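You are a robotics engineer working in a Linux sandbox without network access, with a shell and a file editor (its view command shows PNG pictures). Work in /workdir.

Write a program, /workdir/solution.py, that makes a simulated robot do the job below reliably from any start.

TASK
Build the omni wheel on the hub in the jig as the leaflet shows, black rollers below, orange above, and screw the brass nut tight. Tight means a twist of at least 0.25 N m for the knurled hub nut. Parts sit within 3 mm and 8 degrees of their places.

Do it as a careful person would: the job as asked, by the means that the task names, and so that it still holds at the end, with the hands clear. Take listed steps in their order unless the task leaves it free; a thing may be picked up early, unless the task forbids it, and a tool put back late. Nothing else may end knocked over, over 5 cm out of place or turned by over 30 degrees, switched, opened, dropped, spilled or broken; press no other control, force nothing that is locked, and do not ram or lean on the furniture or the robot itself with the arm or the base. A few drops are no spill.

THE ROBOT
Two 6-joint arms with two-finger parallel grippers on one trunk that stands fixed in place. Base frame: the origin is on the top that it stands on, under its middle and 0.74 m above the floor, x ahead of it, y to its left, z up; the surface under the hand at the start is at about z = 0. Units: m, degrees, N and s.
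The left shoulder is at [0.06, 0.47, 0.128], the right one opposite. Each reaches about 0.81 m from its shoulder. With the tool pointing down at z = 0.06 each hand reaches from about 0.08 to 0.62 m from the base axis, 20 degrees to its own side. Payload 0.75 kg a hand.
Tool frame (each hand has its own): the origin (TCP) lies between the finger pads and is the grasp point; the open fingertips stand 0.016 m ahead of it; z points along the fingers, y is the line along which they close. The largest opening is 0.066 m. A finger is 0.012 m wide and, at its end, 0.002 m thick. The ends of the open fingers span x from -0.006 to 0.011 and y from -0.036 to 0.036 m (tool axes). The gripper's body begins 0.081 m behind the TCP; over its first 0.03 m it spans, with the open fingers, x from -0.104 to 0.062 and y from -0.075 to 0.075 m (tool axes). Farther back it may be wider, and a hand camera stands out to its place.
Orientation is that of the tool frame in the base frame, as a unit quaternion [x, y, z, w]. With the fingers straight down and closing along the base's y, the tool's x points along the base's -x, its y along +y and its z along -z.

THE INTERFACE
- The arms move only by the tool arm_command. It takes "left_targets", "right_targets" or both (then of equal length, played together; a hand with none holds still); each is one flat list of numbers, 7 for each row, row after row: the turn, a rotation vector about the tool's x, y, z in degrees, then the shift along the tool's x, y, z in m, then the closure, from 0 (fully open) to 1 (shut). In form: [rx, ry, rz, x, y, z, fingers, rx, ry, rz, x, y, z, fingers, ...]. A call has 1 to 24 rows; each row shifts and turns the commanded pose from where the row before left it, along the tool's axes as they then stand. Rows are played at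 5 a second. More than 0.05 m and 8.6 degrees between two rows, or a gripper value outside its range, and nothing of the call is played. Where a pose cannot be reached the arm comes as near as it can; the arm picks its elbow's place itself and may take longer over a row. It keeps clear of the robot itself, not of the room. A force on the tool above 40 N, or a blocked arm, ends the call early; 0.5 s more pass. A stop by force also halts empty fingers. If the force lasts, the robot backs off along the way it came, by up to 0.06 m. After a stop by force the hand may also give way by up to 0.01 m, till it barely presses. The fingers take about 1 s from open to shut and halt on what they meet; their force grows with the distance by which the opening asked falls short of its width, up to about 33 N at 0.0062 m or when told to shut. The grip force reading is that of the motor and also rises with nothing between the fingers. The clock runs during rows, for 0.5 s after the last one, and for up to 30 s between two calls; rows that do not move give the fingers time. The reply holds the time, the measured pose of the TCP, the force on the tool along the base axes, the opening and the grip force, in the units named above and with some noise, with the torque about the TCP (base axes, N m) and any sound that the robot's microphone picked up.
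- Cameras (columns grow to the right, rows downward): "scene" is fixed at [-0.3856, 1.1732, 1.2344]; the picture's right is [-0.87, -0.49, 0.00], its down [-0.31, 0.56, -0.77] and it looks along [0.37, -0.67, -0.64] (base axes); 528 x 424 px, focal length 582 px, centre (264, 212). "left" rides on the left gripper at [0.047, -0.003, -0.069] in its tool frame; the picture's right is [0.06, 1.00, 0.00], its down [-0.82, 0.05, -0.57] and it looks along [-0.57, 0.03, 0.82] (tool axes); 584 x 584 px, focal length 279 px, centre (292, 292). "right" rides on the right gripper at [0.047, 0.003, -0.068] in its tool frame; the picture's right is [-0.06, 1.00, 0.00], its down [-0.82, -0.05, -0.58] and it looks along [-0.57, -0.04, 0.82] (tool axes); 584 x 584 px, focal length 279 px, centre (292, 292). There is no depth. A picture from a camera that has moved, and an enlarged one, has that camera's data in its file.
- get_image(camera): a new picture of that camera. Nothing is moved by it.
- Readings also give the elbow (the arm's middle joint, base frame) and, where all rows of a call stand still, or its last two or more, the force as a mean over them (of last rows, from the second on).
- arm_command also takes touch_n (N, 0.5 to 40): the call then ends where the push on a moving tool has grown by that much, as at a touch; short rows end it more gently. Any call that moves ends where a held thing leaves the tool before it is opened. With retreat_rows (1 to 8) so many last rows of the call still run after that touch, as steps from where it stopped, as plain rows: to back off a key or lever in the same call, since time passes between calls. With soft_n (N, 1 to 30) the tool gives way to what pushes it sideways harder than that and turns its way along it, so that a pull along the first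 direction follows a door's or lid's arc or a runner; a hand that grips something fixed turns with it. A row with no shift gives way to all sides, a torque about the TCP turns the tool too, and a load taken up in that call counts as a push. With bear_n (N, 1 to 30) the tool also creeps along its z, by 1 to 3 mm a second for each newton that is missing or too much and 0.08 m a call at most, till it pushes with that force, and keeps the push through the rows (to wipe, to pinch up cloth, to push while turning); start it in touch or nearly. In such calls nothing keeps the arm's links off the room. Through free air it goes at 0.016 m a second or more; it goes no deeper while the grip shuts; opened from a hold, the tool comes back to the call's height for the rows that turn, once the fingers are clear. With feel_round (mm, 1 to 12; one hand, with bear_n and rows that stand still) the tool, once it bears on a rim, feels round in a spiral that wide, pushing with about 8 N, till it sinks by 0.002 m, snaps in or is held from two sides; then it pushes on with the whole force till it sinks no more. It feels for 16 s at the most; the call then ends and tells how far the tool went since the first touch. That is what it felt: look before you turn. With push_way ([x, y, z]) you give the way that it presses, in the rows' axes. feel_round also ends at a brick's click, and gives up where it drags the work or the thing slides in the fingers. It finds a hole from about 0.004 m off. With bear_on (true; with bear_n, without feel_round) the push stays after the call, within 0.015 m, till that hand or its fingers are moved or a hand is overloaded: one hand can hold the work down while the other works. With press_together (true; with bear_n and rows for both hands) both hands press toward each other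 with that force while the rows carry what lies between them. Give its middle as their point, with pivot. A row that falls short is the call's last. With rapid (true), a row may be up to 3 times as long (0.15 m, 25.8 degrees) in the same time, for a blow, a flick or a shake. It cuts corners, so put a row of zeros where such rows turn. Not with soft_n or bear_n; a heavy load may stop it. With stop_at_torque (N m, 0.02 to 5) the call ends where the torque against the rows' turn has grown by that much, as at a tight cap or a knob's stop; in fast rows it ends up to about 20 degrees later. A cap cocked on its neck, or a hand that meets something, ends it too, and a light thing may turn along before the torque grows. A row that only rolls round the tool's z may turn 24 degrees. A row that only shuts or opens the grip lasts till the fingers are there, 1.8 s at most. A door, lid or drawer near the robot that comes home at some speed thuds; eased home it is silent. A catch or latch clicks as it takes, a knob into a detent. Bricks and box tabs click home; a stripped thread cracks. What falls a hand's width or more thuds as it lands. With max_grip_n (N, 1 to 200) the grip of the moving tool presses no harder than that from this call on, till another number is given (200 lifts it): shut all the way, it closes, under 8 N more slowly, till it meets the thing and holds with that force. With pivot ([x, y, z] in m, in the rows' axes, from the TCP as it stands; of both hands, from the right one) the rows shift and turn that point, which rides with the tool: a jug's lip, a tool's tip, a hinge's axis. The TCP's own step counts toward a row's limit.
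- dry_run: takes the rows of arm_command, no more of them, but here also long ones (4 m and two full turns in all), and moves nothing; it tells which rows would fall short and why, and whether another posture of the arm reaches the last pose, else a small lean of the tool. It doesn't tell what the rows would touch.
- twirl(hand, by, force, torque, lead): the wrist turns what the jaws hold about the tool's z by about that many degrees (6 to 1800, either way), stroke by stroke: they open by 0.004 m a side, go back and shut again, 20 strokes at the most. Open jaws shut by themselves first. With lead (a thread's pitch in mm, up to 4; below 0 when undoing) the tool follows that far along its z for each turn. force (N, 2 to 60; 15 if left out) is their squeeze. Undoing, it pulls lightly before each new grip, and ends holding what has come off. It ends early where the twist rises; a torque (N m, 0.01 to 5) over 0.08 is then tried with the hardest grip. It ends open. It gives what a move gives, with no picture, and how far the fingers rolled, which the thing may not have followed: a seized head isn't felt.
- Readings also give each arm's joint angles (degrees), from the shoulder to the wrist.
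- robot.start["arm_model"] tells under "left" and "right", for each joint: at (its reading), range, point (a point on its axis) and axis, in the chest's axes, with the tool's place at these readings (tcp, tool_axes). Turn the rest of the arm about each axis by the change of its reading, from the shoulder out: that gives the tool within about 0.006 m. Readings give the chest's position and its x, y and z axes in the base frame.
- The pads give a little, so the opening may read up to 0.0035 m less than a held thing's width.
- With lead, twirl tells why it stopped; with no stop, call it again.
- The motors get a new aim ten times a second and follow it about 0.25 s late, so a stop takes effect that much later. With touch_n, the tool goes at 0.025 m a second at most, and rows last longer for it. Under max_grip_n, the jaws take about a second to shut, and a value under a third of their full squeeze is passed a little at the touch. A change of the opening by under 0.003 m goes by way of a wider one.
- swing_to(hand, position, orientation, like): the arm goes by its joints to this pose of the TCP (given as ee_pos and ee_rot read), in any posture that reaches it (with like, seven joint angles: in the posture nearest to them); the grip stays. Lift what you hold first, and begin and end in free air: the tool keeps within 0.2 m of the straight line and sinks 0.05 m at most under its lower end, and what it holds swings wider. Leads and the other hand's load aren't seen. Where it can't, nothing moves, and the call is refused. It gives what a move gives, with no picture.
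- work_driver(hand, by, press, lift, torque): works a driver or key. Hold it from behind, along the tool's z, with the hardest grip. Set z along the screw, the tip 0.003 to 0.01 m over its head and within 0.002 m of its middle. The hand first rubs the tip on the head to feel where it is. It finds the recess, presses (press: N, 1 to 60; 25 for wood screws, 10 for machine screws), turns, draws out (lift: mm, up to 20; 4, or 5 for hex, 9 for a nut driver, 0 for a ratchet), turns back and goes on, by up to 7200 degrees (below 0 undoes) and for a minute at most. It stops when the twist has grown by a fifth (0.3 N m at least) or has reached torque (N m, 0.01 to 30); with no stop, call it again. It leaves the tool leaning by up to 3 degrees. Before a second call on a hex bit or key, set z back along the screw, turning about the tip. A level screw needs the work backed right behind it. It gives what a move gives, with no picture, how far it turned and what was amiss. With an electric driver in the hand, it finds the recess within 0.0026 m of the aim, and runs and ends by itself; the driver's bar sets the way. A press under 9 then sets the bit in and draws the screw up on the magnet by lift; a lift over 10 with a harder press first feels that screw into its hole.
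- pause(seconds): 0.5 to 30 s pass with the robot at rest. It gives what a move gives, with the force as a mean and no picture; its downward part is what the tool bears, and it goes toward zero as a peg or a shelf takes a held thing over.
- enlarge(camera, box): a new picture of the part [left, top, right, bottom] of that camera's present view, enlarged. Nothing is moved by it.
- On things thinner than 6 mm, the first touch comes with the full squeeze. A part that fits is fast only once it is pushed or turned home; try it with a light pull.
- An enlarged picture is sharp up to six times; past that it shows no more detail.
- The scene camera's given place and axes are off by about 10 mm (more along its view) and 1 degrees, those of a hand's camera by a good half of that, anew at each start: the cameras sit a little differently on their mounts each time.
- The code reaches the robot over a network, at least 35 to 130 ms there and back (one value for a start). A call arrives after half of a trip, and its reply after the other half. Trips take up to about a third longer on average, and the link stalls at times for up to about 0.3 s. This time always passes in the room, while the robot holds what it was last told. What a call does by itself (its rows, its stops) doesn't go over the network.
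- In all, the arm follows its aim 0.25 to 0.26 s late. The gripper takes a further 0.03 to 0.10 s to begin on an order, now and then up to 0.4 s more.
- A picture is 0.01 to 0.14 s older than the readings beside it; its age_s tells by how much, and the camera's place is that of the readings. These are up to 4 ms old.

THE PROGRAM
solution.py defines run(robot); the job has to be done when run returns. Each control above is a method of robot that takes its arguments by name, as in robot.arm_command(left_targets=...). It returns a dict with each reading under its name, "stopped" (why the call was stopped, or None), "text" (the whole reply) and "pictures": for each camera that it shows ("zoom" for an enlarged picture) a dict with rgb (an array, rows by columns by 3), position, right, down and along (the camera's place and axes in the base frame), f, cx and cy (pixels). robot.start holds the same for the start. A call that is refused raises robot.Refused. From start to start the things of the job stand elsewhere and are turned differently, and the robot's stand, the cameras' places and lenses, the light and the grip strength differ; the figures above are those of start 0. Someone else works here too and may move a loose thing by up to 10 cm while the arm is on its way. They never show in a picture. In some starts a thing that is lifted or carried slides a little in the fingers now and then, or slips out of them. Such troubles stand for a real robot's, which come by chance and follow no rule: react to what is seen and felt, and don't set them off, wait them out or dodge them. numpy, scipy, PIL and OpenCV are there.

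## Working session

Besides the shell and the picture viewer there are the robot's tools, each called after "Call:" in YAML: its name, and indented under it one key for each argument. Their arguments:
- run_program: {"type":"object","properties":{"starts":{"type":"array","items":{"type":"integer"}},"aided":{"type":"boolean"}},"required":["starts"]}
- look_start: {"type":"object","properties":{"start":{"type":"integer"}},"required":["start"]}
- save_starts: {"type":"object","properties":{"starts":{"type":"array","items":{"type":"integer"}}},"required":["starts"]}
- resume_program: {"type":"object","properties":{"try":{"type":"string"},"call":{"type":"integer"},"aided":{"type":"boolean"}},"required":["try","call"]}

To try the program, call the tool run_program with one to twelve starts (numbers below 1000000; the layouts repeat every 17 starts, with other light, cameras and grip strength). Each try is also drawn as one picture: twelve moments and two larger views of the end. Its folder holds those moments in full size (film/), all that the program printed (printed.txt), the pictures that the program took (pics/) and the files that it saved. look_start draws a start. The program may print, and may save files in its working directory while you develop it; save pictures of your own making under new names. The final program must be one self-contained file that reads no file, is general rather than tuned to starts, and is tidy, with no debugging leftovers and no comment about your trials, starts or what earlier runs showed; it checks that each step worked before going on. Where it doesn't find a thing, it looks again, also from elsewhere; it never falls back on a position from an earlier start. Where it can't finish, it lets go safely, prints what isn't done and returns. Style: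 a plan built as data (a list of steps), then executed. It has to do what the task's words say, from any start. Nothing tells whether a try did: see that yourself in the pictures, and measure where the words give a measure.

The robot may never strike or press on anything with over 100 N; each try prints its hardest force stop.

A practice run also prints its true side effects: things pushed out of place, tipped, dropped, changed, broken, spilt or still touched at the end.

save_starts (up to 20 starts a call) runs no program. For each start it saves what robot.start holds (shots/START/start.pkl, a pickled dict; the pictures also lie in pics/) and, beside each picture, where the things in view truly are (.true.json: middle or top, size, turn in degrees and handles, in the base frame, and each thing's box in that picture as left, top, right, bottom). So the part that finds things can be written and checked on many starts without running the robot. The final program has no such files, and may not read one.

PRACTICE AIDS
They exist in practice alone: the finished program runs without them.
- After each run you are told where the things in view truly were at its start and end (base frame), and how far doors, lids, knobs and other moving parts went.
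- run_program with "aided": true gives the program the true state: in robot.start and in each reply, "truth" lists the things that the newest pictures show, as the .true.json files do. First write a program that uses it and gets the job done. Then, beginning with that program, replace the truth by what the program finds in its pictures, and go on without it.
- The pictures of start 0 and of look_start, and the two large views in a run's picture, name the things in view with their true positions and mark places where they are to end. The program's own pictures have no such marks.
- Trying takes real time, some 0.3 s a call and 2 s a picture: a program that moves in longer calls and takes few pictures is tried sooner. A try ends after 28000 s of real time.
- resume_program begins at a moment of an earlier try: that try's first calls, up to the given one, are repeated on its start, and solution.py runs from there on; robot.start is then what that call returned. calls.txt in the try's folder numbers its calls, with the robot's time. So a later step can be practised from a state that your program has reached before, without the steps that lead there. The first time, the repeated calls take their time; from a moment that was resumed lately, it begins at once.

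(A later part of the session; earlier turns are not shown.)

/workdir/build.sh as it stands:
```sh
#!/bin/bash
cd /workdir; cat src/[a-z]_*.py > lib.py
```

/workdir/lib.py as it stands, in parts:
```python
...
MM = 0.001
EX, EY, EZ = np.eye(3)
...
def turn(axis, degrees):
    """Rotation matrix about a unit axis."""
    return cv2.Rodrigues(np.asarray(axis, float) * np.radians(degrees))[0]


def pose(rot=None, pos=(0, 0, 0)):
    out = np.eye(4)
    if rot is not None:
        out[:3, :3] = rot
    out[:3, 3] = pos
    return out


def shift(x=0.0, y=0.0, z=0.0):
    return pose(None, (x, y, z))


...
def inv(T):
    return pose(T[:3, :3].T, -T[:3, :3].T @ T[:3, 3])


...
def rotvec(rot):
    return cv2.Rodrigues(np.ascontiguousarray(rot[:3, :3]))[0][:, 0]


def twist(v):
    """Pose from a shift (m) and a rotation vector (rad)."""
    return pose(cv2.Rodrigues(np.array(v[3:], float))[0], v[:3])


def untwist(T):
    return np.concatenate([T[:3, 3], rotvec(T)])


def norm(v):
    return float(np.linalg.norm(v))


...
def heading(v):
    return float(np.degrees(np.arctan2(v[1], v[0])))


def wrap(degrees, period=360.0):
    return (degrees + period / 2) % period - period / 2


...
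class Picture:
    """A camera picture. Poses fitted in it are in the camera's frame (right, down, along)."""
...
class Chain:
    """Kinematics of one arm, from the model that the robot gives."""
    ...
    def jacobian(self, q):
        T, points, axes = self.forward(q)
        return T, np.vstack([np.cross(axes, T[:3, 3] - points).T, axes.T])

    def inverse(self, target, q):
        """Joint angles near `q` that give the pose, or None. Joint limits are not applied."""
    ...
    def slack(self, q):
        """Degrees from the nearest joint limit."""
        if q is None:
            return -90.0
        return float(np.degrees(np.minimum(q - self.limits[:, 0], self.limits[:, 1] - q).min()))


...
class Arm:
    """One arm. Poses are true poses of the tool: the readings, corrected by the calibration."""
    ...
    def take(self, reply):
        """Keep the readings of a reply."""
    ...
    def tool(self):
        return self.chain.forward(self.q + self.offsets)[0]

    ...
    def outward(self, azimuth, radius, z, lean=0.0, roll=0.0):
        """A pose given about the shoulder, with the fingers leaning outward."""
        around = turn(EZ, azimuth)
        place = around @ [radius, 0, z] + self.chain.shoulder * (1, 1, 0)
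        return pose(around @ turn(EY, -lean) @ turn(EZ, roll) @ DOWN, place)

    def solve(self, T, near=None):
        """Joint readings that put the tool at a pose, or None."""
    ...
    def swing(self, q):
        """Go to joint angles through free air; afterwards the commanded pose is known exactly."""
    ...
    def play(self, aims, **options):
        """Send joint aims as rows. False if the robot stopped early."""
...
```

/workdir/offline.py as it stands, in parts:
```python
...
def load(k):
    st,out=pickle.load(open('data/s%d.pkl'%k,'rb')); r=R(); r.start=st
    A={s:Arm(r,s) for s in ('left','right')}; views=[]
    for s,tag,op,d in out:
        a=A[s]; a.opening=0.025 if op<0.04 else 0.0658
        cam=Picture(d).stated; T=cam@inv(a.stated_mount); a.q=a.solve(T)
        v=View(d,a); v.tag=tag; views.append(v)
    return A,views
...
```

```bash
cd /workdir && cat > exp.py <<'E'
import pickle
def run(robot):
    A={s:Arm(robot,s) for s in ('left','right')}; out=[]
    for s,a in A.items(): a.swing(a.solve(a.outward(a.sign*5,0.22,0.24)))
    rng=np.random.default_rng(1)
    for s,a in A.items():
        def rec(tag,r): out.append((s,tag,a.aim.copy(),a.q.copy(),np.array(r[s+'_contact_force']),np.array(r[s+'_torque']),r['time_s']))
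        for k in range(14):
            r=rng.uniform(0.2,0.58); lean=rng.uniform(0,10)+max(0,r-0.5)*150
            q=a.solve(a.outward(a.sign*rng.uniform(0,10),r,rng.uniform(0.07,0.13),lean,rng.uniform(-80,80)))
            a.swing(q)
            d=np.radians([1.5,3,2,1.5,1.5,1.5])*rng.choice([-1,1],6)*0.7
            for sg in (1,-1):
                rec('pre',a.swing(q+sg*d)); rec('post',a.take(robot.pause(seconds=1.0)))
        a.swing(a.solve(a.outward(a.sign*5,0.22,0.24)))
    a=A['left']
    a.swing(a.solve(a.outward(10,0.5,0.14,5,40)))
    T0=a.outward(10,0.5,0.07,5,40)
    hi=np.radians([0.2,-0.2,-0.3,0.1,0.4,0.3]); lo=np.radians([-0.2,-2.0,-1.0,-0.1,-0.3,-0.3]); mid=(hi+lo)/2; half=(hi-lo)/2
    def Q(dz,d=(0,0)): return a.solve(shift(d[0],d[1],dz)@T0)
    q0=Q(0)
    def report(tag,E):
        E=np.array(E); print(tag,'mean',E.mean(0).round(2),'sd',E.std(0).round(2))
    def err():
        e=turn(EZ,-10)@(a.tool[:3,3]-T0[:3,3])*1000; return np.array([*e,*np.degrees(turn(EZ,-10)@rotvec(a.tool[:3,:3]@T0[:3,:3].T))])
    def scramble(): a.play([Q(0.03)+mid+np.radians(rng.normal(size=6)*0.8)]*2)
    D=np.radians([1,2,1,1,1,1])
    def mj(n): t=np.arange(1,n+1)/n; return 10*t**3-15*t**4+6*t**5
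    def ramp(ks,hold=0,unload=1): 
        a.swing(q0-D-half); a.play([q0+hi-D*(1-k) for k in ks]+[q0+hi]*hold+[q0+hi-half*unload])
    pats={'lin4':lambda:ramp(np.arange(1,5)/4),'lin4h1':lambda:ramp(np.arange(1,5)/4,1),'lin8':lambda:ramp(np.arange(1,9)/8),'mj8':lambda:ramp(mj(8)),'mj8half':lambda:ramp(mj(8),0,0.5),
       'swing':lambda:(a.swing(q0-D-half),a.swing(q0+hi-(a.lag[1]+a.lag[-1])/2),a.play([a.q+mid]))}
    for tag,f in pats.items():
        E=[];C=[]
        for k in range(8):
            scramble(); f(); E.append(err()); a.take(robot.pause(seconds=3)); C.append((err()-E[-1])[:3])
        report(tag,E); report('   creep',C)
    pickle.dump(out,open('fr.pkl','wb'))
E
cat lib.py exp.py > solution.py
```

```text
(no output)
```

Call:
run_program:
  starts: [0,5]

```text
start 0: the program ran to its end; ended at 579 s after 345 calls; force stops 0; side effects: none; picture: runs/014_start0/film.png
truly, at the start (base frame, m): slotted plate middle [0.216, 0.035, 0.006], turned 178.0 degrees; middle plate middle [0.145, -0.148, 0.015], turned -167.0 degrees; cover plate middle [0.503, -0.209, 0.006], turned 76.0 degrees; wheel roller middle [0.395, 0.22, 0.013], turned -65.0 degrees; wheel roller middle [0.278, 0.254, 0.013], turned -179.0 degrees; wheel roller middle [0.536, 0.38, 0.013], turned 121.0 degrees; wheel roller middle [0.451, 0.239, 0.013], turned -84.0 degrees; wheel roller middle [0.463, 0.391, 0.013], turned -61.0 degrees; wheel roller middle [0.424, 0.139, 0.013], turned -125.0 degrees; wheel roller middle [0.224, -0.432, 0.013], turned 86.0 degrees; wheel roller middle [0.458, -0.048, 0.013], turned -33.0 degrees; wheel roller middle [0.373, -0.13, 0.013], turned -138.0 degrees; wheel roller middle [0.198, -0.298, 0.016], turned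 170.0 degrees; wheel roller middle [0.442, -0.356, 0.013], turned 62.0 degrees; wheel roller middle [0.102, -0.344, 0.013], turned -47.0 degrees; knurled hub nut middle [0.294, 0.186, 0.007], turned -85.0 degrees
truly, at the end (base frame, m): slotted plate middle [0.216, 0.035, 0.006], turned 178.0 degrees; middle plate middle [0.145, -0.148, 0.015], turned -167.0 degrees; cover plate middle [0.503, -0.209, 0.006], turned 76.0 degrees; wheel roller middle [0.395, 0.22, 0.013], turned -65.0 degrees; wheel roller middle [0.278, 0.254, 0.013], turned -179.0 degrees; wheel roller middle [0.536, 0.38, 0.013], turned 121.0 degrees; wheel roller middle [0.451, 0.239, 0.013], turned -84.0 degrees; wheel roller middle [0.463, 0.391, 0.013], turned -61.0 degrees; wheel roller middle [0.424, 0.139, 0.013], turned -125.0 degrees; wheel roller middle [0.224, -0.432, 0.013], turned 86.0 degrees; wheel roller middle [0.458, -0.048, 0.013], turned -33.0 degrees; wheel roller middle [0.373, -0.13, 0.013], turned -138.0 degrees; wheel roller middle [0.198, -0.298, 0.016], turned 170.0 degrees; wheel roller middle [0.442, -0.356, 0.013], turned 62.0 degrees; wheel roller middle [0.102, -0.344, 0.013], turned -47.0 degrees; knurled hub nut middle [0.294, 0.186, 0.007], turned -85.0 degrees
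lin4 mean [ 1.3   0.5   1.94  0.07 -0.2   0.15] sd [0.96 0.57 0.79 0.07 0.14 0.11]
   creep mean [ 0.09 -0.04  0.06] sd [0.15 0.05 0.17]
lin4h1 mean [ 0.35 -0.63  0.2   0.08  0.05  0.02] sd [0.72 0.59 0.3  0.06 0.12 0.15]
   creep mean [0.2  0.07 0.48] sd [0.19 0.11 0.27]
lin8 mean [ 0.42  0.23  1.04  0.08 -0.02  0.09] sd [0.57 0.32 0.79 0.08 0.17 0.12]
   creep mean [ 0.18 -0.03  0.31] sd [0.27 0.08 0.26]
mj8 mean [-0.41 -0.43  0.38  0.02  0.19  0.12] sd [0.69 0.49 0.62 0.1  0.08 0.12]
   creep mean [0.49 0.09 0.69] sd [0.27 0.06 0.28]
mj8half mean [-0.6  -0.3  -0.23  0.04  0.29  0.12] sd [0.6  0.57 0.69 0.04 0.18 0.14]
   creep mean [-0.04 -0.07 -0.19] sd [0.2  0.03 0.22]
swing mean [-0.37 -1.11 -0.26 -0.01  0.25  0.08] sd [0.69 0.44 1.04 0.07 0.17 0.14]
   creep mean [0.65 0.1  0.84] sd [0.25 0.14 0.26]

start 5: the program ran to its end; ended at 546 s after 345 calls; force stops 0; side effects: none; picture: runs/014_start5/film.png
truly, at the start (base frame, m): slotted plate middle [0.213, 0.189, 0.006], turned -171.0 degrees; middle plate middle [0.177, -0.058, 0.015], turned 120.0 degrees; cover plate middle [0.455, -0.145, 0.006], turned -78.0 degrees; wheel roller middle [0.286, 0.546, 0.013], turned 35.0 degrees; wheel roller middle [0.524, 0.457, 0.013], turned -103.0 degrees; wheel roller middle [0.331, 0.315, 0.021], turned -17.0 degrees; wheel roller middle [0.067, 0.336, 0.013], turned 132.0 degrees; wheel roller middle [0.405, 0.23, 0.013], turned 180.0 degrees; wheel roller middle [0.385, 0.147, 0.013], turned 158.0 degrees; wheel roller middle [0.393, -0.336, 0.013], turned 112.0 degrees; wheel roller middle [0.549, -0.302, 0.013], turned -178.0 degrees; wheel roller middle [0.237, -0.385, 0.013], turned 156.0 degrees; wheel roller middle [0.201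, -0.255, 0.021], turned 114.0 degrees; wheel roller middle [0.423, -0.026, 0.013], turned 15.0 degrees; wheel roller middle [0.298, -0.416, 0.013], turned -91.0 degrees; knurled hub nut middle [0.484, 0.049, 0.007], turned -158.0 degrees
truly, at the end (base frame, m): slotted plate middle [0.213, 0.189, 0.006], turned -171.0 degrees; middle plate middle [0.177, -0.058, 0.015], turned 120.0 degrees; cover plate middle [0.455, -0.145, 0.006], turned -78.0 degrees; wheel roller middle [0.286, 0.546, 0.013], turned 35.0 degrees; wheel roller middle [0.503, 0.537, 0.013], turned -82.0 degrees; wheel roller middle [0.331, 0.315, 0.021], turned -17.0 degrees; wheel roller middle [0.067, 0.336, 0.013], turned 132.0 degrees; wheel roller middle [0.405, 0.23, 0.013], turned 180.0 degrees; wheel roller middle [0.385, 0.147, 0.013], turned 158.0 degrees; wheel roller middle [0.393, -0.336, 0.013], turned 112.0 degrees; wheel roller middle [0.549, -0.302, 0.013], turned -178.0 degrees; wheel roller middle [0.237, -0.385, 0.013], turned 156.0 degrees; wheel roller middle [0.201, -0.255, 0.021], turned 114.0 degrees; wheel roller middle [0.423, -0.026, 0.013], turned 15.0 degrees; wheel roller middle [0.298, -0.416, 0.013], turned -91.0 degrees; knurled hub nut middle [0.484, 0.049, 0.007], turned -158.0 degrees
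lin4 mean [ 0.83 -0.03  2.25  0.02 -0.28  0.08] sd [0.25 0.43 0.31 0.05 0.08 0.09]
   creep mean [0.03 0.02 0.15] sd [0.15 0.05 0.16]
lin4h1 mean [-0.35 -0.74  0.05  0.04  0.13  0.14] sd [0.28 0.44 0.53 0.06 0.08 0.07]
   creep mean [0.26 0.11 0.49] sd [0.11 0.1  0.22]
lin8 mean [ 0.05  0.03  0.81  0.02 -0.07  0.08] sd [0.33 0.36 0.52 0.06 0.12 0.13]
   creep mean [ 0.3  -0.03  0.3 ] sd [0.22 0.1  0.14]
mj8 mean [-0.44 -0.67  0.03  0.03  0.19  0.05] sd [0.52 0.44 0.68 0.08 0.17 0.09]
   creep mean [0.36 0.04 0.46] sd [0.15 0.09 0.15]
mj8half mean [-0.7  -0.35  0.08  0.01  0.27  0.16] sd [0.58 0.26 0.56 0.12 0.19 0.15]
   creep mean [-0.03 -0.1  -0.1 ] sd [0.21 0.04 0.19]
swing mean [ 0.03 -1.31 -0.11  0.09  0.17 -0.01] sd [0.43 0.36 0.57 0.11 0.1  0.12]
   creep mean [ 0.39 -0.03  0.61] sd [0.12 0.14 0.15]
```

```bash
cd /workdir && cat > t20.py <<'E'
from offline import *
for k in (0,5):
  A,_=load(k); D=pickle.load(open('runs/014_start%d/fr.pkl'%k,'rb'))
  for s,a in A.items():
    d=[x for x in D if x[0]==s and x[1]=='post']
    lag=np.degrees([x[2]-x[3] for x in d]); tau=[];lev=[]
    for x in d:
        T,J=a.chain.jacobian(x[3]); tau.append(J.T@np.concatenate([x[4],x[5]])); lev.append(J[2])
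    tau=np.array(tau); lev=np.array(lev)
    for j in range(6):
        sg=np.array([np.sign(d[i][2][j]-d[i^1][2][j]) for i in range(len(d))])
        X=np.column_stack([np.ones(len(d)),lev[:,j] if j else 0*sg]); line='%d %s j%d '%(k,s[0],j)
        for g in (1,-1):
            c,*_=np.linalg.lstsq(X[sg==g],lag[sg==g,j],rcond=None); line+=' %+d: %.2f %+.2f*lev (sd %.2f)'%(g,*c,np.std(lag[sg==g,j]-X[sg==g]@c))
        X2=np.column_stack([X,tau[:,j]]); c,*_=np.linalg.lstsq(X2,lag[:,j],rcond=None)
        print(line,'| lev %.2f..%.2f  lag=%.2f%+.2f*lev%+.2f*tau sd %.2f'%(lev[:,j].min(),lev[:,j].max(),*c,np.std(lag[:,j]-X2@c)))
E
python t20.py
```

```text
0 l j0  +1: 0.06 +0.00*lev (sd 0.07) -1: -0.09 +0.00*lev (sd 0.10) | lev 0.00..0.00  lag=-0.00+0.00*lev-0.23*tau sd 0.10
0 l j1  +1: 0.21 +1.09*lev (sd 0.05) -1: 0.17 +4.04*lev (sd 0.09) | lev -0.57..-0.24  lag=0.15+2.14*lev-0.26*tau sd 0.51
0 l j2  +1: 0.17 +1.07*lev (sd 0.11) -1: -1.11 -1.15*lev (sd 0.10) | lev -0.35..-0.26  lag=0.15+1.94*lev-0.10*tau sd 0.17
0 l j3  +1: 0.93 -287.47*lev (sd 0.07) -1: -0.66 -205.30*lev (sd 0.06) | lev -0.00..0.00  lag=0.02+45.41*lev-0.10*tau sd 0.14
0 l j4  +1: 0.20 +3.26*lev (sd 0.11) -1: -0.13 +1.09*lev (sd 0.16) | lev -0.06..0.00  lag=0.08+4.34*lev-0.04*tau sd 0.18
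0 l j5  +1: 0.15 +3956.53*lev (sd 0.12) -1: -0.24 +9493.23*lev (sd 0.13) | lev -0.00..0.00  lag=-0.05+7620.47*lev-1.97*tau sd 0.18
0 r j0  +1: 0.08 +0.00*lev (sd 0.08) -1: -0.16 +0.00*lev (sd 0.12) | lev -0.00..-0.00  lag=-0.04+0.00*lev-0.34*tau sd 0.13
0 r j1  +1: 0.31 +1.36*lev (sd 0.08) -1: 0.25 +4.38*lev (sd 0.10) | lev -0.50..-0.20  lag=0.26+2.70*lev-0.12*tau sd 0.54
0 r j2  +1: -2.03 -6.99*lev (sd 0.12) -1: -1.44 -1.92*lev (sd 0.09) | lev -0.32..-0.26  lag=0.58+3.39*lev-0.15*tau sd 0.13
0 r j3  +1: 0.97 -340.78*lev (sd 0.08) -1: -0.82 -280.01*lev (sd 0.08) | lev -0.00..0.00  lag=0.07+13.15*lev-0.53*tau sd 0.17
0 r j4  +1: 0.19 +2.76*lev (sd 0.14) -1: -0.29 -0.32*lev (sd 0.13) | lev -0.04..0.01  lag=0.05+4.92*lev+0.10*tau sd 0.18
0 r j5  +1: 0.02 -3938.77*lev (sd 0.16) -1: -0.18 -324.66*lev (sd 0.21) | lev -0.00..0.00  lag=-0.05+2334.47*lev-1.53*tau sd 0.19
5 l j0  +1: 0.10 +0.00*lev (sd 0.14) -1: -0.06 +0.00*lev (sd 0.08) | lev 0.00..0.00  lag=0.02+0.00*lev-0.15*tau sd 0.13
5 l j1  +1: 0.11 +0.86*lev (sd 0.09) -1: 0.29 +4.34*lev (sd 0.12) | lev -0.57..-0.24  lag=0.15+2.17*lev-0.28*tau sd 0.53
5 l j2  +1: -0.69 -1.92*lev (sd 0.13) -1: -0.30 +1.46*lev (sd 0.12) | lev -0.35..-0.26  lag=0.38+2.67*lev-0.12*tau sd 0.15
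5 l j3  +1: 0.76 -232.26*lev (sd 0.06) -1: -0.96 -304.76*lev (sd 0.06) | lev -0.00..0.00  lag=-0.01+34.09*lev-0.35*tau sd 0.16
5 l j4  +1: 0.26 +3.52*lev (sd 0.14) -1: -0.20 +3.76*lev (sd 0.15) | lev -0.06..0.00  lag=0.10+7.10*lev-0.04*tau sd 0.26
5 l j5  +1: 0.15 -1299.21*lev (sd 0.18) -1: -0.10 +505.45*lev (sd 0.20) | lev -0.00..0.00  lag=0.04-1267.84*lev-0.91*tau sd 0.22
5 r j0  +1: 0.13 +0.00*lev (sd 0.09) -1: -0.15 +0.00*lev (sd 0.07) | lev -0.00..-0.00  lag=-0.01+0.00*lev-0.22*tau sd 0.15
5 r j1  +1: 0.31 +1.27*lev (sd 0.07) -1: 0.50 +4.83*lev (sd 0.09) | lev -0.50..-0.20  lag=0.40+2.85*lev-0.26*tau sd 0.45
5 r j2  +1: 0.35 +1.63*lev (sd 0.06) -1: -2.08 -4.55*lev (sd 0.11) | lev -0.32..-0.26  lag=0.62+3.58*lev-0.13*tau sd 0.11
5 r j3  +1: 0.60 -188.46*lev (sd 0.07) -1: -0.80 -284.94*lev (sd 0.10) | lev -0.00..0.00  lag=0.04+12.63*lev-0.41*tau sd 0.13
5 r j4  +1: 0.26 +3.63*lev (sd 0.14) -1: -0.19 +1.76*lev (sd 0.11) | lev -0.04..0.01  lag=0.16+7.26*lev+0.07*tau sd 0.21
5 r j5  +1: 0.18 +45204.57*lev (sd 0.18) -1: -0.16 +1614.65*lev (sd 0.14) | lev -0.00..0.00  lag=0.01+29586.09*lev+0.17*tau sd 0.22
```

```bash
cd /workdir && cat > src/f_arm.py <<'E'


class Trouble(Exception):
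    """A step did not work as planned."""


FULL_OPENING = 66 * MM
DOWN = np.diag([-1.0, 1.0, -1.0])

# Degrees by which a joint's aim has to lead the joint while it turns forward (first row) or backward:
# a fixed part, and a part for each metre of lever that the hand's weight has about the joint.
LEAD_FIXED = np.array([[0.17, 0.26, -0.18, 0.15, 0.3, 0.25], [-0.17, 0.25, -0.85, -0.15, -0.25, -0.25]])
LEAD_BY_LEVER = np.array([[0, 1.1, 0, 0, 3.3, 0], [0, 4.4, 0, 0, 2.0, 0]])


class Arm:
    """One arm. Poses are true poses of the tool: the readings, corrected by the calibration."""

    def __init__(self, robot, side):
        start = robot.start
        self.robot, self.side = robot, side
        self.sign = 1 if side == "left" else -1
        self.chain = Chain(start["arm_model"][side], pose(np.array(start["chest axes"]).T, start["chest position"]))
        self.offsets = np.zeros(6)
        self.take(start)
        self.stated_mount = inv(self.read) @ Picture(start["pictures"][side]).stated
        self.mount = self.stated_mount.copy()
        self.closure = 0.0
        self.aim, self.aim_known = self.q.copy(), False

    def take(self, reply):
        """Keep the readings of a reply."""
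        side = self.side
        self.read = pose(Rotation.from_quat(reply[side + "_ee_rot"]).as_matrix(), reply[side + "_ee_pos"])
        listed = np.radians(np.array(reply[side + "_joint angles"])[self.chain.used])
        solved = self.chain.inverse(self.read, listed)
        self.q = listed if solved is None else solved
        self.opening = float(reply[side + "_opening"])
        self.reply = reply
        return reply

    def at(self, q):
        return self.chain.forward(q + self.offsets)[0]

    @property
    def tool(self):
        return self.at(self.q)

    def facing(self, point):
        """Heading from the shoulder to a point."""
        return heading(np.asarray(point)[:2] - self.chain.shoulder[:2])

    def distance(self, point):
        return norm(np.asarray(point)[:2] - self.chain.shoulder[:2])

    def outward(self, azimuth, radius, z, lean=0.0, roll=0.0):
        """A pose given about the shoulder, with the fingers leaning outward."""
        around = turn(EZ, azimuth)
        place = around @ [radius, 0, z] + self.chain.shoulder * (1, 1, 0)
        return pose(around @ turn(EY, -lean) @ turn(EZ, roll) @ DOWN, place)

    def solve(self, T, near=None):
        """Joint readings that put the tool at a pose, or None."""
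        if near is None:
            azimuth = self.facing(T[:3, 3])
            roll = heading(-T[:3, 0]) - azimuth
            near = np.radians([-self.sign * azimuth, 10, 80, 0, 80, self.sign * wrap(roll)])
        q = self.chain.inverse(T, near + self.offsets)
        return None if q is None else q - self.offsets

    def leads(self, q):
        return np.radians(LEAD_FIXED + LEAD_BY_LEVER * self.chain.jacobian(q)[1][2])

    def resting(self, q):
        """The aim under which the joints stay at `q` with their friction unloaded."""
        return q + self.leads(q).mean(0)

    def swing(self, q):
        """Go to joint angles through free air; afterwards the commanded pose is known exactly."""
        forward, backward = self.leads(q)
        share = np.clip(0.5 + np.degrees(q - self.q), 0, 1)
        aim = q + share * forward + (1 - share) * backward
        T = self.chain.forward(aim)[0]
        like = np.zeros(7)
        like[self.chain.used] = np.degrees(aim)
        try:
            self.take(self.robot.swing_to(hand=self.side, position=T[:3, 3].tolist(), like=like.tolist(),
                                          orientation=Rotation.from_matrix(T[:3, :3]).as_quat().tolist()))
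        except self.robot.Refused as refusal:
            raise Trouble("the %s arm may not swing there: %s" % (self.side, refusal)) from None
        self.aim, self.aim_known = aim, True
        self.check_stop()

    def check_stop(self):
        if self.reply["stopped"]:
            self.aim, self.aim_known = self.q.copy(), False
            raise Trouble("the %s arm was stopped: %s" % (self.side, self.reply["stopped"]))

    def play(self, aims, **options):
        """Send joint aims as rows."""
        rows, last = [], self.chain.forward(self.aim)[0]
        for aim in aims:
            step = untwist(inv(last) @ self.chain.forward(aim)[0])
            count = int(max(norm(step[:3]) / 0.04, np.degrees(norm(step[3:])) / 7.5)) + 1
            for part in np.arange(1, count + 1) / count:
                T = self.chain.forward(self.aim + part * (aim - self.aim))[0]
                step = untwist(inv(last) @ T)
                rows.append([*np.degrees(step[3:]), *step[:3], self.closure])
                last = T
            self.aim = np.array(aim)
        for chunk in np.array_split(np.array(rows), (len(rows) + 23) // 24):
            self.take(self.robot.arm_command(**{self.side + "_targets": chunk.ravel().tolist()}, **options))
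            self.check_stop()

    def follow(self, path, extra=0.0):
        """Run along joint angles, each aim set ahead by the joint's friction, and come to rest at the end."""
        mark, way, aims = self.q.copy(), np.zeros(6), []
        for q, ahead in zip(path, path[1:] + path[-1:]):
            moving = np.abs(ahead - mark) > np.radians(0.04)
            way = np.where(moving, np.sign(ahead - mark), way)
            mark = np.where(moving, q, mark)
            forward, backward = self.leads(q)
            aims.append(mark + (forward + backward) / 2 + way * ((forward - backward) / 2 + extra))
        self.play(aims + aims[-1:] + [aims[-1] - way * (0.75 * (forward - backward) / 2 + extra)])

    def straight(self, T, step):
        """Joint angles along the straight line to a pose."""
        start = self.tool
        whole = untwist(inv(start) @ T)
        count = int(max(norm(whole[:3]) / step, np.degrees(norm(whole[3:])) / 4)) + 1
        path, q = [], self.q
        for part in np.arange(1, count + 1) / count:
            q = self.solve(start @ twist(part * whole), q)
            if self.chain.slack(q) < 1:
                raise Trouble("the %s arm cannot reach the pose" % self.side)
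            path.append(q)
        return path

    def move(self, T, step=6 * MM):
        self.follow(self.straight(T, step))

    def grip(self, opening):
        self.closure = float(np.clip(1 - opening / FULL_OPENING, 0, 1))
        self.play([self.aim] * 2)
E
./build.sh; cat > exp.py <<'E'
import pickle
def run(robot):
    A={s:Arm(robot,s) for s in ('left','right')}
    for s,a in A.items(): a.swing(a.solve(a.outward(a.sign*5,0.22,0.24)))
    rng=np.random.default_rng(1); a=A['left']
    def err(T):
        R=turn(EZ,-10); return np.array([*(R@(a.tool[:3,3]-T[:3,3])*1000),*np.degrees(R@rotvec(a.tool[:3,:3]@T[:3,:3].T))])
    T=a.outward(10,0.4,0.14,5,40); a.swing(a.solve(T)); a.move(T); print('e',err(T))
    T=a.outward(0,0.3,0.24,15,-60); a.move(T,0.03); a.move(T); print('big rows',err(T))
    E={}
    for k in range(16):
        T=a.outward(10+rng.uniform(-2,2),rng.uniform(0.42,0.55),0.08,rng.uniform(0,8),rng.uniform(-90,90))
        a.swing(a.solve(shift(0,0,0.05)@T)); a.move(T,0.012); L=[err(T)]
        for i in range(3):
            a.follow(a.straight(T,0.004),np.radians([0,0.05,0.1][k%3])); L.append(err(T))
        T2=shift(0,0,-0.02)@T; a.move(T2,0.005); L.append(err(T2)-L[-1]*(1,1,0,1,1,1)*0)
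        print(k%3,*[np.round(l[:3],1) for l in L],np.round(L[-1][3:],2))
E
cat lib.py exp.py > solution.py
```

```text
(no output)
```

Call:
run_program:
  starts: [0]

```text
start 0: the program ran to its end; ended at 174 s after 103 calls; force stops 0; side effects: none; picture: runs/015_start0/film.png
truly, at the start (base frame, m): slotted plate middle [0.216, 0.035, 0.006], turned 178.0 degrees; middle plate middle [0.145, -0.148, 0.015], turned -167.0 degrees; cover plate middle [0.503, -0.209, 0.006], turned 76.0 degrees; wheel roller middle [0.395, 0.22, 0.013], turned -65.0 degrees; wheel roller middle [0.278, 0.254, 0.013], turned -179.0 degrees; wheel roller middle [0.536, 0.38, 0.013], turned 121.0 degrees; wheel roller middle [0.451, 0.239, 0.013], turned -84.0 degrees; wheel roller middle [0.463, 0.391, 0.013], turned -61.0 degrees; wheel roller middle [0.424, 0.139, 0.013], turned -125.0 degrees; wheel roller middle [0.224, -0.432, 0.013], turned 86.0 degrees; wheel roller middle [0.458, -0.048, 0.013], turned -33.0 degrees; wheel roller middle [0.373, -0.13, 0.013], turned -138.0 degrees; wheel roller middle [0.198, -0.298, 0.016], turned 170.0 degrees; wheel roller middle [0.442, -0.356, 0.013], turned 62.0 degrees; wheel roller middle [0.102, -0.344, 0.013], turned -47.0 degrees; knurled hub nut middle [0.294, 0.186, 0.007], turned -85.0 degrees
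truly, at the end (base frame, m): slotted plate middle [0.216, 0.035, 0.006], turned 178.0 degrees; middle plate middle [0.145, -0.148, 0.015], turned -167.0 degrees; cover plate middle [0.503, -0.209, 0.006], turned 76.0 degrees; wheel roller middle [0.395, 0.22, 0.013], turned -65.0 degrees; wheel roller middle [0.278, 0.254, 0.013], turned -179.0 degrees; wheel roller middle [0.536, 0.38, 0.013], turned 121.0 degrees; wheel roller middle [0.451, 0.239, 0.013], turned -84.0 degrees; wheel roller middle [0.463, 0.391, 0.013], turned -61.0 degrees; wheel roller middle [0.424, 0.139, 0.013], turned -125.0 degrees; wheel roller middle [0.224, -0.432, 0.013], turned 86.0 degrees; wheel roller middle [0.458, -0.048, 0.013], turned -33.0 degrees; wheel roller middle [0.373, -0.13, 0.013], turned -138.0 degrees; wheel roller middle [0.198, -0.298, 0.016], turned 170.0 degrees; wheel roller middle [0.442, -0.356, 0.013], turned 62.0 degrees; wheel roller middle [0.102, -0.344, 0.013], turned -47.0 degrees; knurled hub nut middle [0.294, 0.186, 0.007], turned -85.0 degrees
e [0.30419299 0.77552115 0.20011739 0.10913668 0.16102557 0.00396012]
big rows [-0.12630979  0.50498065  0.29980968 -0.08609168 -0.07168807 -0.07295796]
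0 [0.8 0.6 0.5] [-0.3  0.3 -1.8] [-0.8  0.3 -1.7] [-1.1  0.1 -1.4] [0.9 0.3 0.4] [ 0.01 -0.25  0.17]
1 [ 1.2 -0.1  2.2] [ 0.4 -0.2  0.5] [ 0.9 -0.2  0.5] [-0.7 -0.   0.2] [2.5 0.1 0.3] [-0.02 -0.2  -0.03]
2 [ 1.3 -0.8  0.5] [ 1.4 -0.8  1.3] [-0.7  0.2 -1.4] [1.  0.1 0.1] [0.3 0.4 0.9] [-0.05 -0.05 -0.14]
0 [0.3 0.2 0.7] [ 0.  -0.2  0.6] [-0.6  0.6  0.1] [ 0.8  0.5 -0.1] [ 0.2  0.4 -0.6] [ 0.06 -0.14  0.2 ]
1 [ 1.3 -0.6  0.9] [1.3 0.2 0.7] [ 1.1 -0.   0.6] [-0.9  0.3  0.6] [ 0.7  0.1 -0. ] [-0.03 -0.01  0.28]
2 [ 2.1 -0.2  0.2] [-0.2  0.5 -0.5] [ 0.2 -0.3 -0.4] [-0.9 -0.2 -0.4] [ 0.2 -0.2  1.8] [ 0.05 -0.29 -0.07]
0 [ 2.1 -0.2  1.3] [ 1.5 -0.3  0.3] [ 0.4 -0.4  0.4] [ 0.1 -0.2  0.1] [ 0.9 -0.4  1. ] [ 0.1  -0.18  0.05]
1 [-0.8 -0.3  0.4] [ 0.  -0.5  1.4] [0.  0.6 0.6] [0.1 0.6 0.9] [-0.3  0.2 -0.1] [ 0.03  0.14 -0.07]
2 [0.7 0.2 1. ] [0.2 0.7 0.7] [-0.1 -2.   0.5] [-0.9  1.1  0.9] [ 0.4  0.  -0. ] [-0.02  0.01  0.01]
0 [ 1.2  0.  -0.2] [ 1.1 -0.1 -1. ] [-0.1 -0.1 -0.6] [ 0.9  0.6 -1.4] [ 1.  -0.1  1. ] [ 0.02 -0.14 -0.07]
1 [-0.6 -0.1  1. ] [-0.2 -0.2  0.2] [ 0.1  0.6 -0.2] [ 0.1 -0.1  0.6] [ 0.8  0.  -1.8] [ 0.02 -0.02  0.07]
2 [ 0.7 -1.7 -0.2] [-1.   1.  -0.9] [ 1.5 -1.   0.9] [-0.8  1.4  0.8] [ 1.3 -0.6  1.3] [ 0.05  0.03 -0.03]
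0 [ 0.7 -0.   1.8] [-1.  -0.2 -0.3] [ 1.  -0.1  0.2] [-0.9  0.2  0.3] [-0.8 -0.2  0. ] [ 0.12  0.21 -0.2 ]
1 [ 0.9 -0.6 -1.7] [-1.5 -0.6 -1.8] [ 1.  -0.5 -0.2] [0.2 0.5 0.1] [ 1.  -0.3  1.2] [ 0.01 -0.34 -0.09]
2 [1.1 0.9 0.4] [ 0.5 -0.2 -0.7] [-0.7 -0.  -0.2] [-0.2 -0.  -0.1] [ 1.5 -0.1  0.3] [ 0.01 -0.18 -0.04]
0 [ 1.7 -0.3  0.6] [ 1.  -0.3 -0. ] [ 0.7 -0.2  0.1] [ 0.2 -0.1  0.2] [ 2.1 -0.1  0.8] [-0.05 -0.31 -0.07]
```

```bash
cd /workdir && ls && wc -l src/*.py && cat src/a_base.py src/b_shapes.py
```

```text
build.sh
data
exp.py
exp_survey.py
fit0.py
lib.py
offline.py
pics
runs
shapefit.py
shots
solution.py
src
start0
t1.py
t10.py
t11.py
t12.py
t13.py
t14.py
t15.py
t16.py
t17.py
t18.py
t19.py
t2.py
t20.py
t3.py
t4.py
t5.py
t6.py
t7.py
t8.py
t9.py
tmp
tools.py
xlib.py
   83 src/a_base.py
  163 src/b_shapes.py
  130 src/c_vision.py
   69 src/d_parts.py
   49 src/e_kin.py
  144 src/f_arm.py
  199 src/g_sight.py
  837 total
from dataclasses import dataclass

import cv2
import numpy as np
from scipy.optimize import least_squares
from scipy.spatial.transform import Rotation

MM = 0.001
EX, EY, EZ = np.eye(3)


# ---------------------------------------------------------------- geometry

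def turn(axis, degrees):
    """Rotation matrix about a unit axis."""
    return cv2.Rodrigues(np.asarray(axis, float) * np.radians(degrees))[0]


def pose(rot=None, pos=(0, 0, 0)):
    out = np.eye(4)
    if rot is not None:
        out[:3, :3] = rot
    out[:3, 3] = pos
    return out


def shift(x=0.0, y=0.0, z=0.0):
    return pose(None, (x, y, z))


def spin(axis, degrees):
    return pose(turn(axis, degrees))


def inv(T):
    return pose(T[:3, :3].T, -T[:3, :3].T @ T[:3, 3])


def apply(T, points):
    return np.asarray(points) @ T[:3, :3].T + T[:3, 3]


def rotvec(rot):
    return cv2.Rodrigues(np.ascontiguousarray(rot[:3, :3]))[0][:, 0]


def twist(v):
    """Pose from a shift (m) and a rotation vector (rad)."""
    return pose(cv2.Rodrigues(np.array(v[3:], float))[0], v[:3])


def untwist(T):
    return np.concatenate([T[:3, 3], rotvec(T)])


def norm(v):
    return float(np.linalg.norm(v))


def unit(v):
    return v / (np.linalg.norm(v, axis=-1, keepdims=True) + 1e-12)


def angle_of(rot):
    return float(np.degrees(norm(rotvec(rot))))


def heading(v):
    return float(np.degrees(np.arctan2(v[1], v[0])))


def wrap(degrees, period=360.0):
    return (degrees + period / 2) % period - period / 2


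def rotation_between(a, b):
    axis = np.cross(a, b)
    return turn(unit(axis), np.degrees(np.arctan2(norm(axis), np.dot(a, b))))


def spread(*sigmas):
    """Standard deviations of a pose, from three in mm and three in degrees."""
    return np.concatenate([np.array(sigmas[:3]) * MM, np.radians(sigmas[3:])])


# ---------------------------------------------------------------- shapes of the parts

RIM = 73.5 * MM
SLOT_MID, SLOT_HALF, SLOT_END = 63.05 * MM, 2.5 * MM, 26.2 * MM


def ring(radius, corners=48, start=0.0):
    a = np.radians(start) + np.arange(corners) * 2 * np.pi / corners
    return radius * np.stack([np.cos(a), np.sin(a)], 1)


def hexagon(flat):
    """Hexagon with a flat side toward x."""
    return ring(flat / np.cos(np.pi / 6), 6, 30.0)


def star(first_pocket, pocket, slotted):
    """Outline of a plate with six roller pockets; `pocket` gives two corners of one, in mm."""
    side = [*np.array(pocket) * MM]
    half = side[1][1]
    if slotted:
        near, far = SLOT_MID - SLOT_HALF, SLOT_MID + SLOT_HALF
        side += [(near, half), (near, SLOT_END), (far, SLOT_END), (far, half)]
    a = np.arcsin(half / RIM)
    arc = [(RIM * np.cos(t), RIM * np.sin(t)) for t in np.linspace(a, np.pi / 3 - a, 5)]
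    back = np.array(side[::-1]) * (1, -1) @ turn(EZ, 60)[:2, :2].T
    sector = np.vstack([side, arc, back])
    return np.vstack([sector @ turn(EZ, first_pocket + 60 * k)[:2, :2].T for k in range(6)])


def along_outline(outline, step):
    """Evenly spaced points on a closed outline, clear of its corners, with their directions."""
    points, ways = [], []
    for a, b in zip(outline, np.roll(outline, -1, 0)):
        count = max(1, int(round(norm(b - a) / step)))
        points.append(a + (np.arange(count)[:, None] + 0.75) / (count + 0.5) * (b - a))
        ways.append(np.tile(unit(b - a), (count, 1)))
    return np.vstack(points), np.vstack(ways)


def lifted(flat, z):
    return np.column_stack([flat, np.full(len(flat), z)])


class Prism:
    """An outline, with or without a hole, drawn up from one height to another."""
    CELL = 0.25 * MM

    def __init__(self, outline, low, high, hole=None, step=2.5 * MM, foot=False):
        self.low, self.high, self.outline = low, high, outline
        loops = [outline] if hole is None else [outline, hole[::-1]]
        points, ways = (np.vstack(v) for v in zip(*(along_outline(k, step) for k in loops)))
        self.points, self.ways = lifted(points, high), lifted(ways, 0.0)
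        self.outward = np.cross(self.ways, EZ)
        self.foot = foot
        self.reach = np.abs(outline).max() + 2 * MM
        size = int(2 * self.reach / self.CELL) + 1
        solid = np.zeros((size, size), np.uint8)
        for loop, value in zip(loops, (1, 0)):
            cv2.fillPoly(solid, [np.int32((loop + self.reach) / self.CELL * 16)], value, shift=4)
        self.solid = cv2.erode(solid, np.ones((3, 3), np.uint8)).astype(bool)

    def edges(self, eye):
        points, ways = self.points, self.ways
        if self.foot:
            facing = np.einsum("ij,ij->i", self.outward, unit(eye - points)) > 0.1
            points = np.vstack([points, points[facing] - EZ * (self.high - self.low)])
            ways = np.vstack([ways, ways[facing]])
        return points, ways

    def hides(self, points, eye):
        ray = eye - points
        rise = np.maximum(ray[:, 2], 1e-6)
        first = np.clip((self.low - points[:, 2]) / rise, 0, 1)
        last = np.clip((self.high - 0.2 * MM - points[:, 2]) / rise, 0, 1)
        part = first[:, None] + (last - first)[:, None] * np.linspace(0.05, 1, 8)
        flat = points[:, None, :2] + part[..., None] * ray[:, None, :2]
        cell = np.clip(np.rint((flat + self.reach) / self.CELL).astype(int), 0, len(self.solid) - 1)
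        return self.solid[cell[..., 1], cell[..., 0]].any(1) & (last > first)


class Lathe:
    """A round body about z, from (height, radius) pairs; `rims` are its sharp circles, likewise."""

    def __init__(self, profile, rims, step=2.0 * MM, bore=0.0):
        self.z, self.r = np.array(profile, float).T
        self.bore = bore
        count = max(2, int(round((self.z[-1] - self.z[0]) / step)))
        self.stations = self.z[0] + (np.arange(count) + 0.5) / count * (self.z[-1] - self.z[0])
        circles = [ring(r, max(8, int(2 * np.pi * r / step))) for _, r in rims]
        self.points = np.vstack([lifted(c, z) for c, (z, _) in zip(circles, rims)] + [np.zeros((0, 3))])
        self.ways = unit(np.cross(EZ, self.points))

    def radius(self, z):
        return np.interp(z, self.z, self.r, left=0.0, right=0.0)

    def edges(self, eye):
        z, tiny = self.stations, 0.2 * MM
        r = self.radius(z)
        slope = (self.radius(z + tiny) - self.radius(z - tiny)) / (2 * tiny)
        cosine = (r + slope * (eye[2] - z)) / max(norm(eye[:2]), 1e-9)
        z, r, slope, cosine = (v[np.abs(cosine) < 0.98] for v in (z, r, slope, cosine))
        points, ways = [self.points], [self.ways]
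        for side in (1, -1):
            a = np.arctan2(eye[1], eye[0]) + side * np.arccos(cosine)
            points.append(np.column_stack([r * np.cos(a), r * np.sin(a), z]))
            ways.append(unit(np.column_stack([slope * np.cos(a), slope * np.sin(a), np.ones(len(a))])))
        return np.vstack(points), np.vstack(ways)

    def hides(self, points, eye):
        way = unit(eye - points)
        size = np.hypot(self.r.max(), (self.z[-1] - self.z[0]) / 2)
        nearest = np.einsum("ij,ij->i", EZ * (self.z[0] + self.z[-1]) / 2 - points, way)
        first = np.maximum(nearest - size, 0.0)
        last = np.maximum(nearest + size, first)
        length = first[:, None] + (last - first)[:, None] * np.linspace(0.0, 1.0, 28) ** 1.3
        probe = points[:, None] + (length[..., None] + 0.4 * MM) * way[:, None]
        away = np.hypot(probe[..., 0], probe[..., 1])
        return ((away < self.radius(probe[..., 2]) - 0.08 * MM) & (away >= self.bore)).any(1)


class Wire:
    """Straight edges that hide nothing."""

    def __init__(self, lines, step=1.5 * MM):
        points, ways = [], []
        for a, b in np.array(lines, float):
            count = max(1, int(round(norm(b - a) / step)))
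            points.append(a + (np.arange(count)[:, None] + 1.0) / (count + 1) * (b - a))
            ways.append(np.tile(unit(b - a), (count, 1)))
        self.points, self.ways = np.vstack(points), np.vstack(ways)

    def edges(self, eye):
        return self.points, self.ways

    def hides(self, points, eye):
        return np.zeros(len(points), bool)


class Group:
    """Shapes at fixed places; those in `covers` hide edges but add none."""

    def __init__(self, parts, covers=()):
        def placed(items):
            return [p if isinstance(p, tuple) else (p, np.eye(4)) for p in items]
        self.parts, self.covers = placed(parts), placed(covers)

    def edges(self, eye):
        all_points, all_ways = [], []
        for shape, T in self.parts:
            points, ways = shape.edges(apply(inv(T), eye))
            all_points.append(apply(T, points))
            all_ways.append(ways @ T[:3, :3].T)
        return np.vstack(all_points), np.vstack(all_ways)

    def hides(self, points, eye):
        hidden = np.zeros(len(points), bool)
        for shape, T in self.parts + self.covers:
            back = inv(T)
            hidden |= shape.hides(apply(back, points), apply(back, eye))
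        return hidden
```

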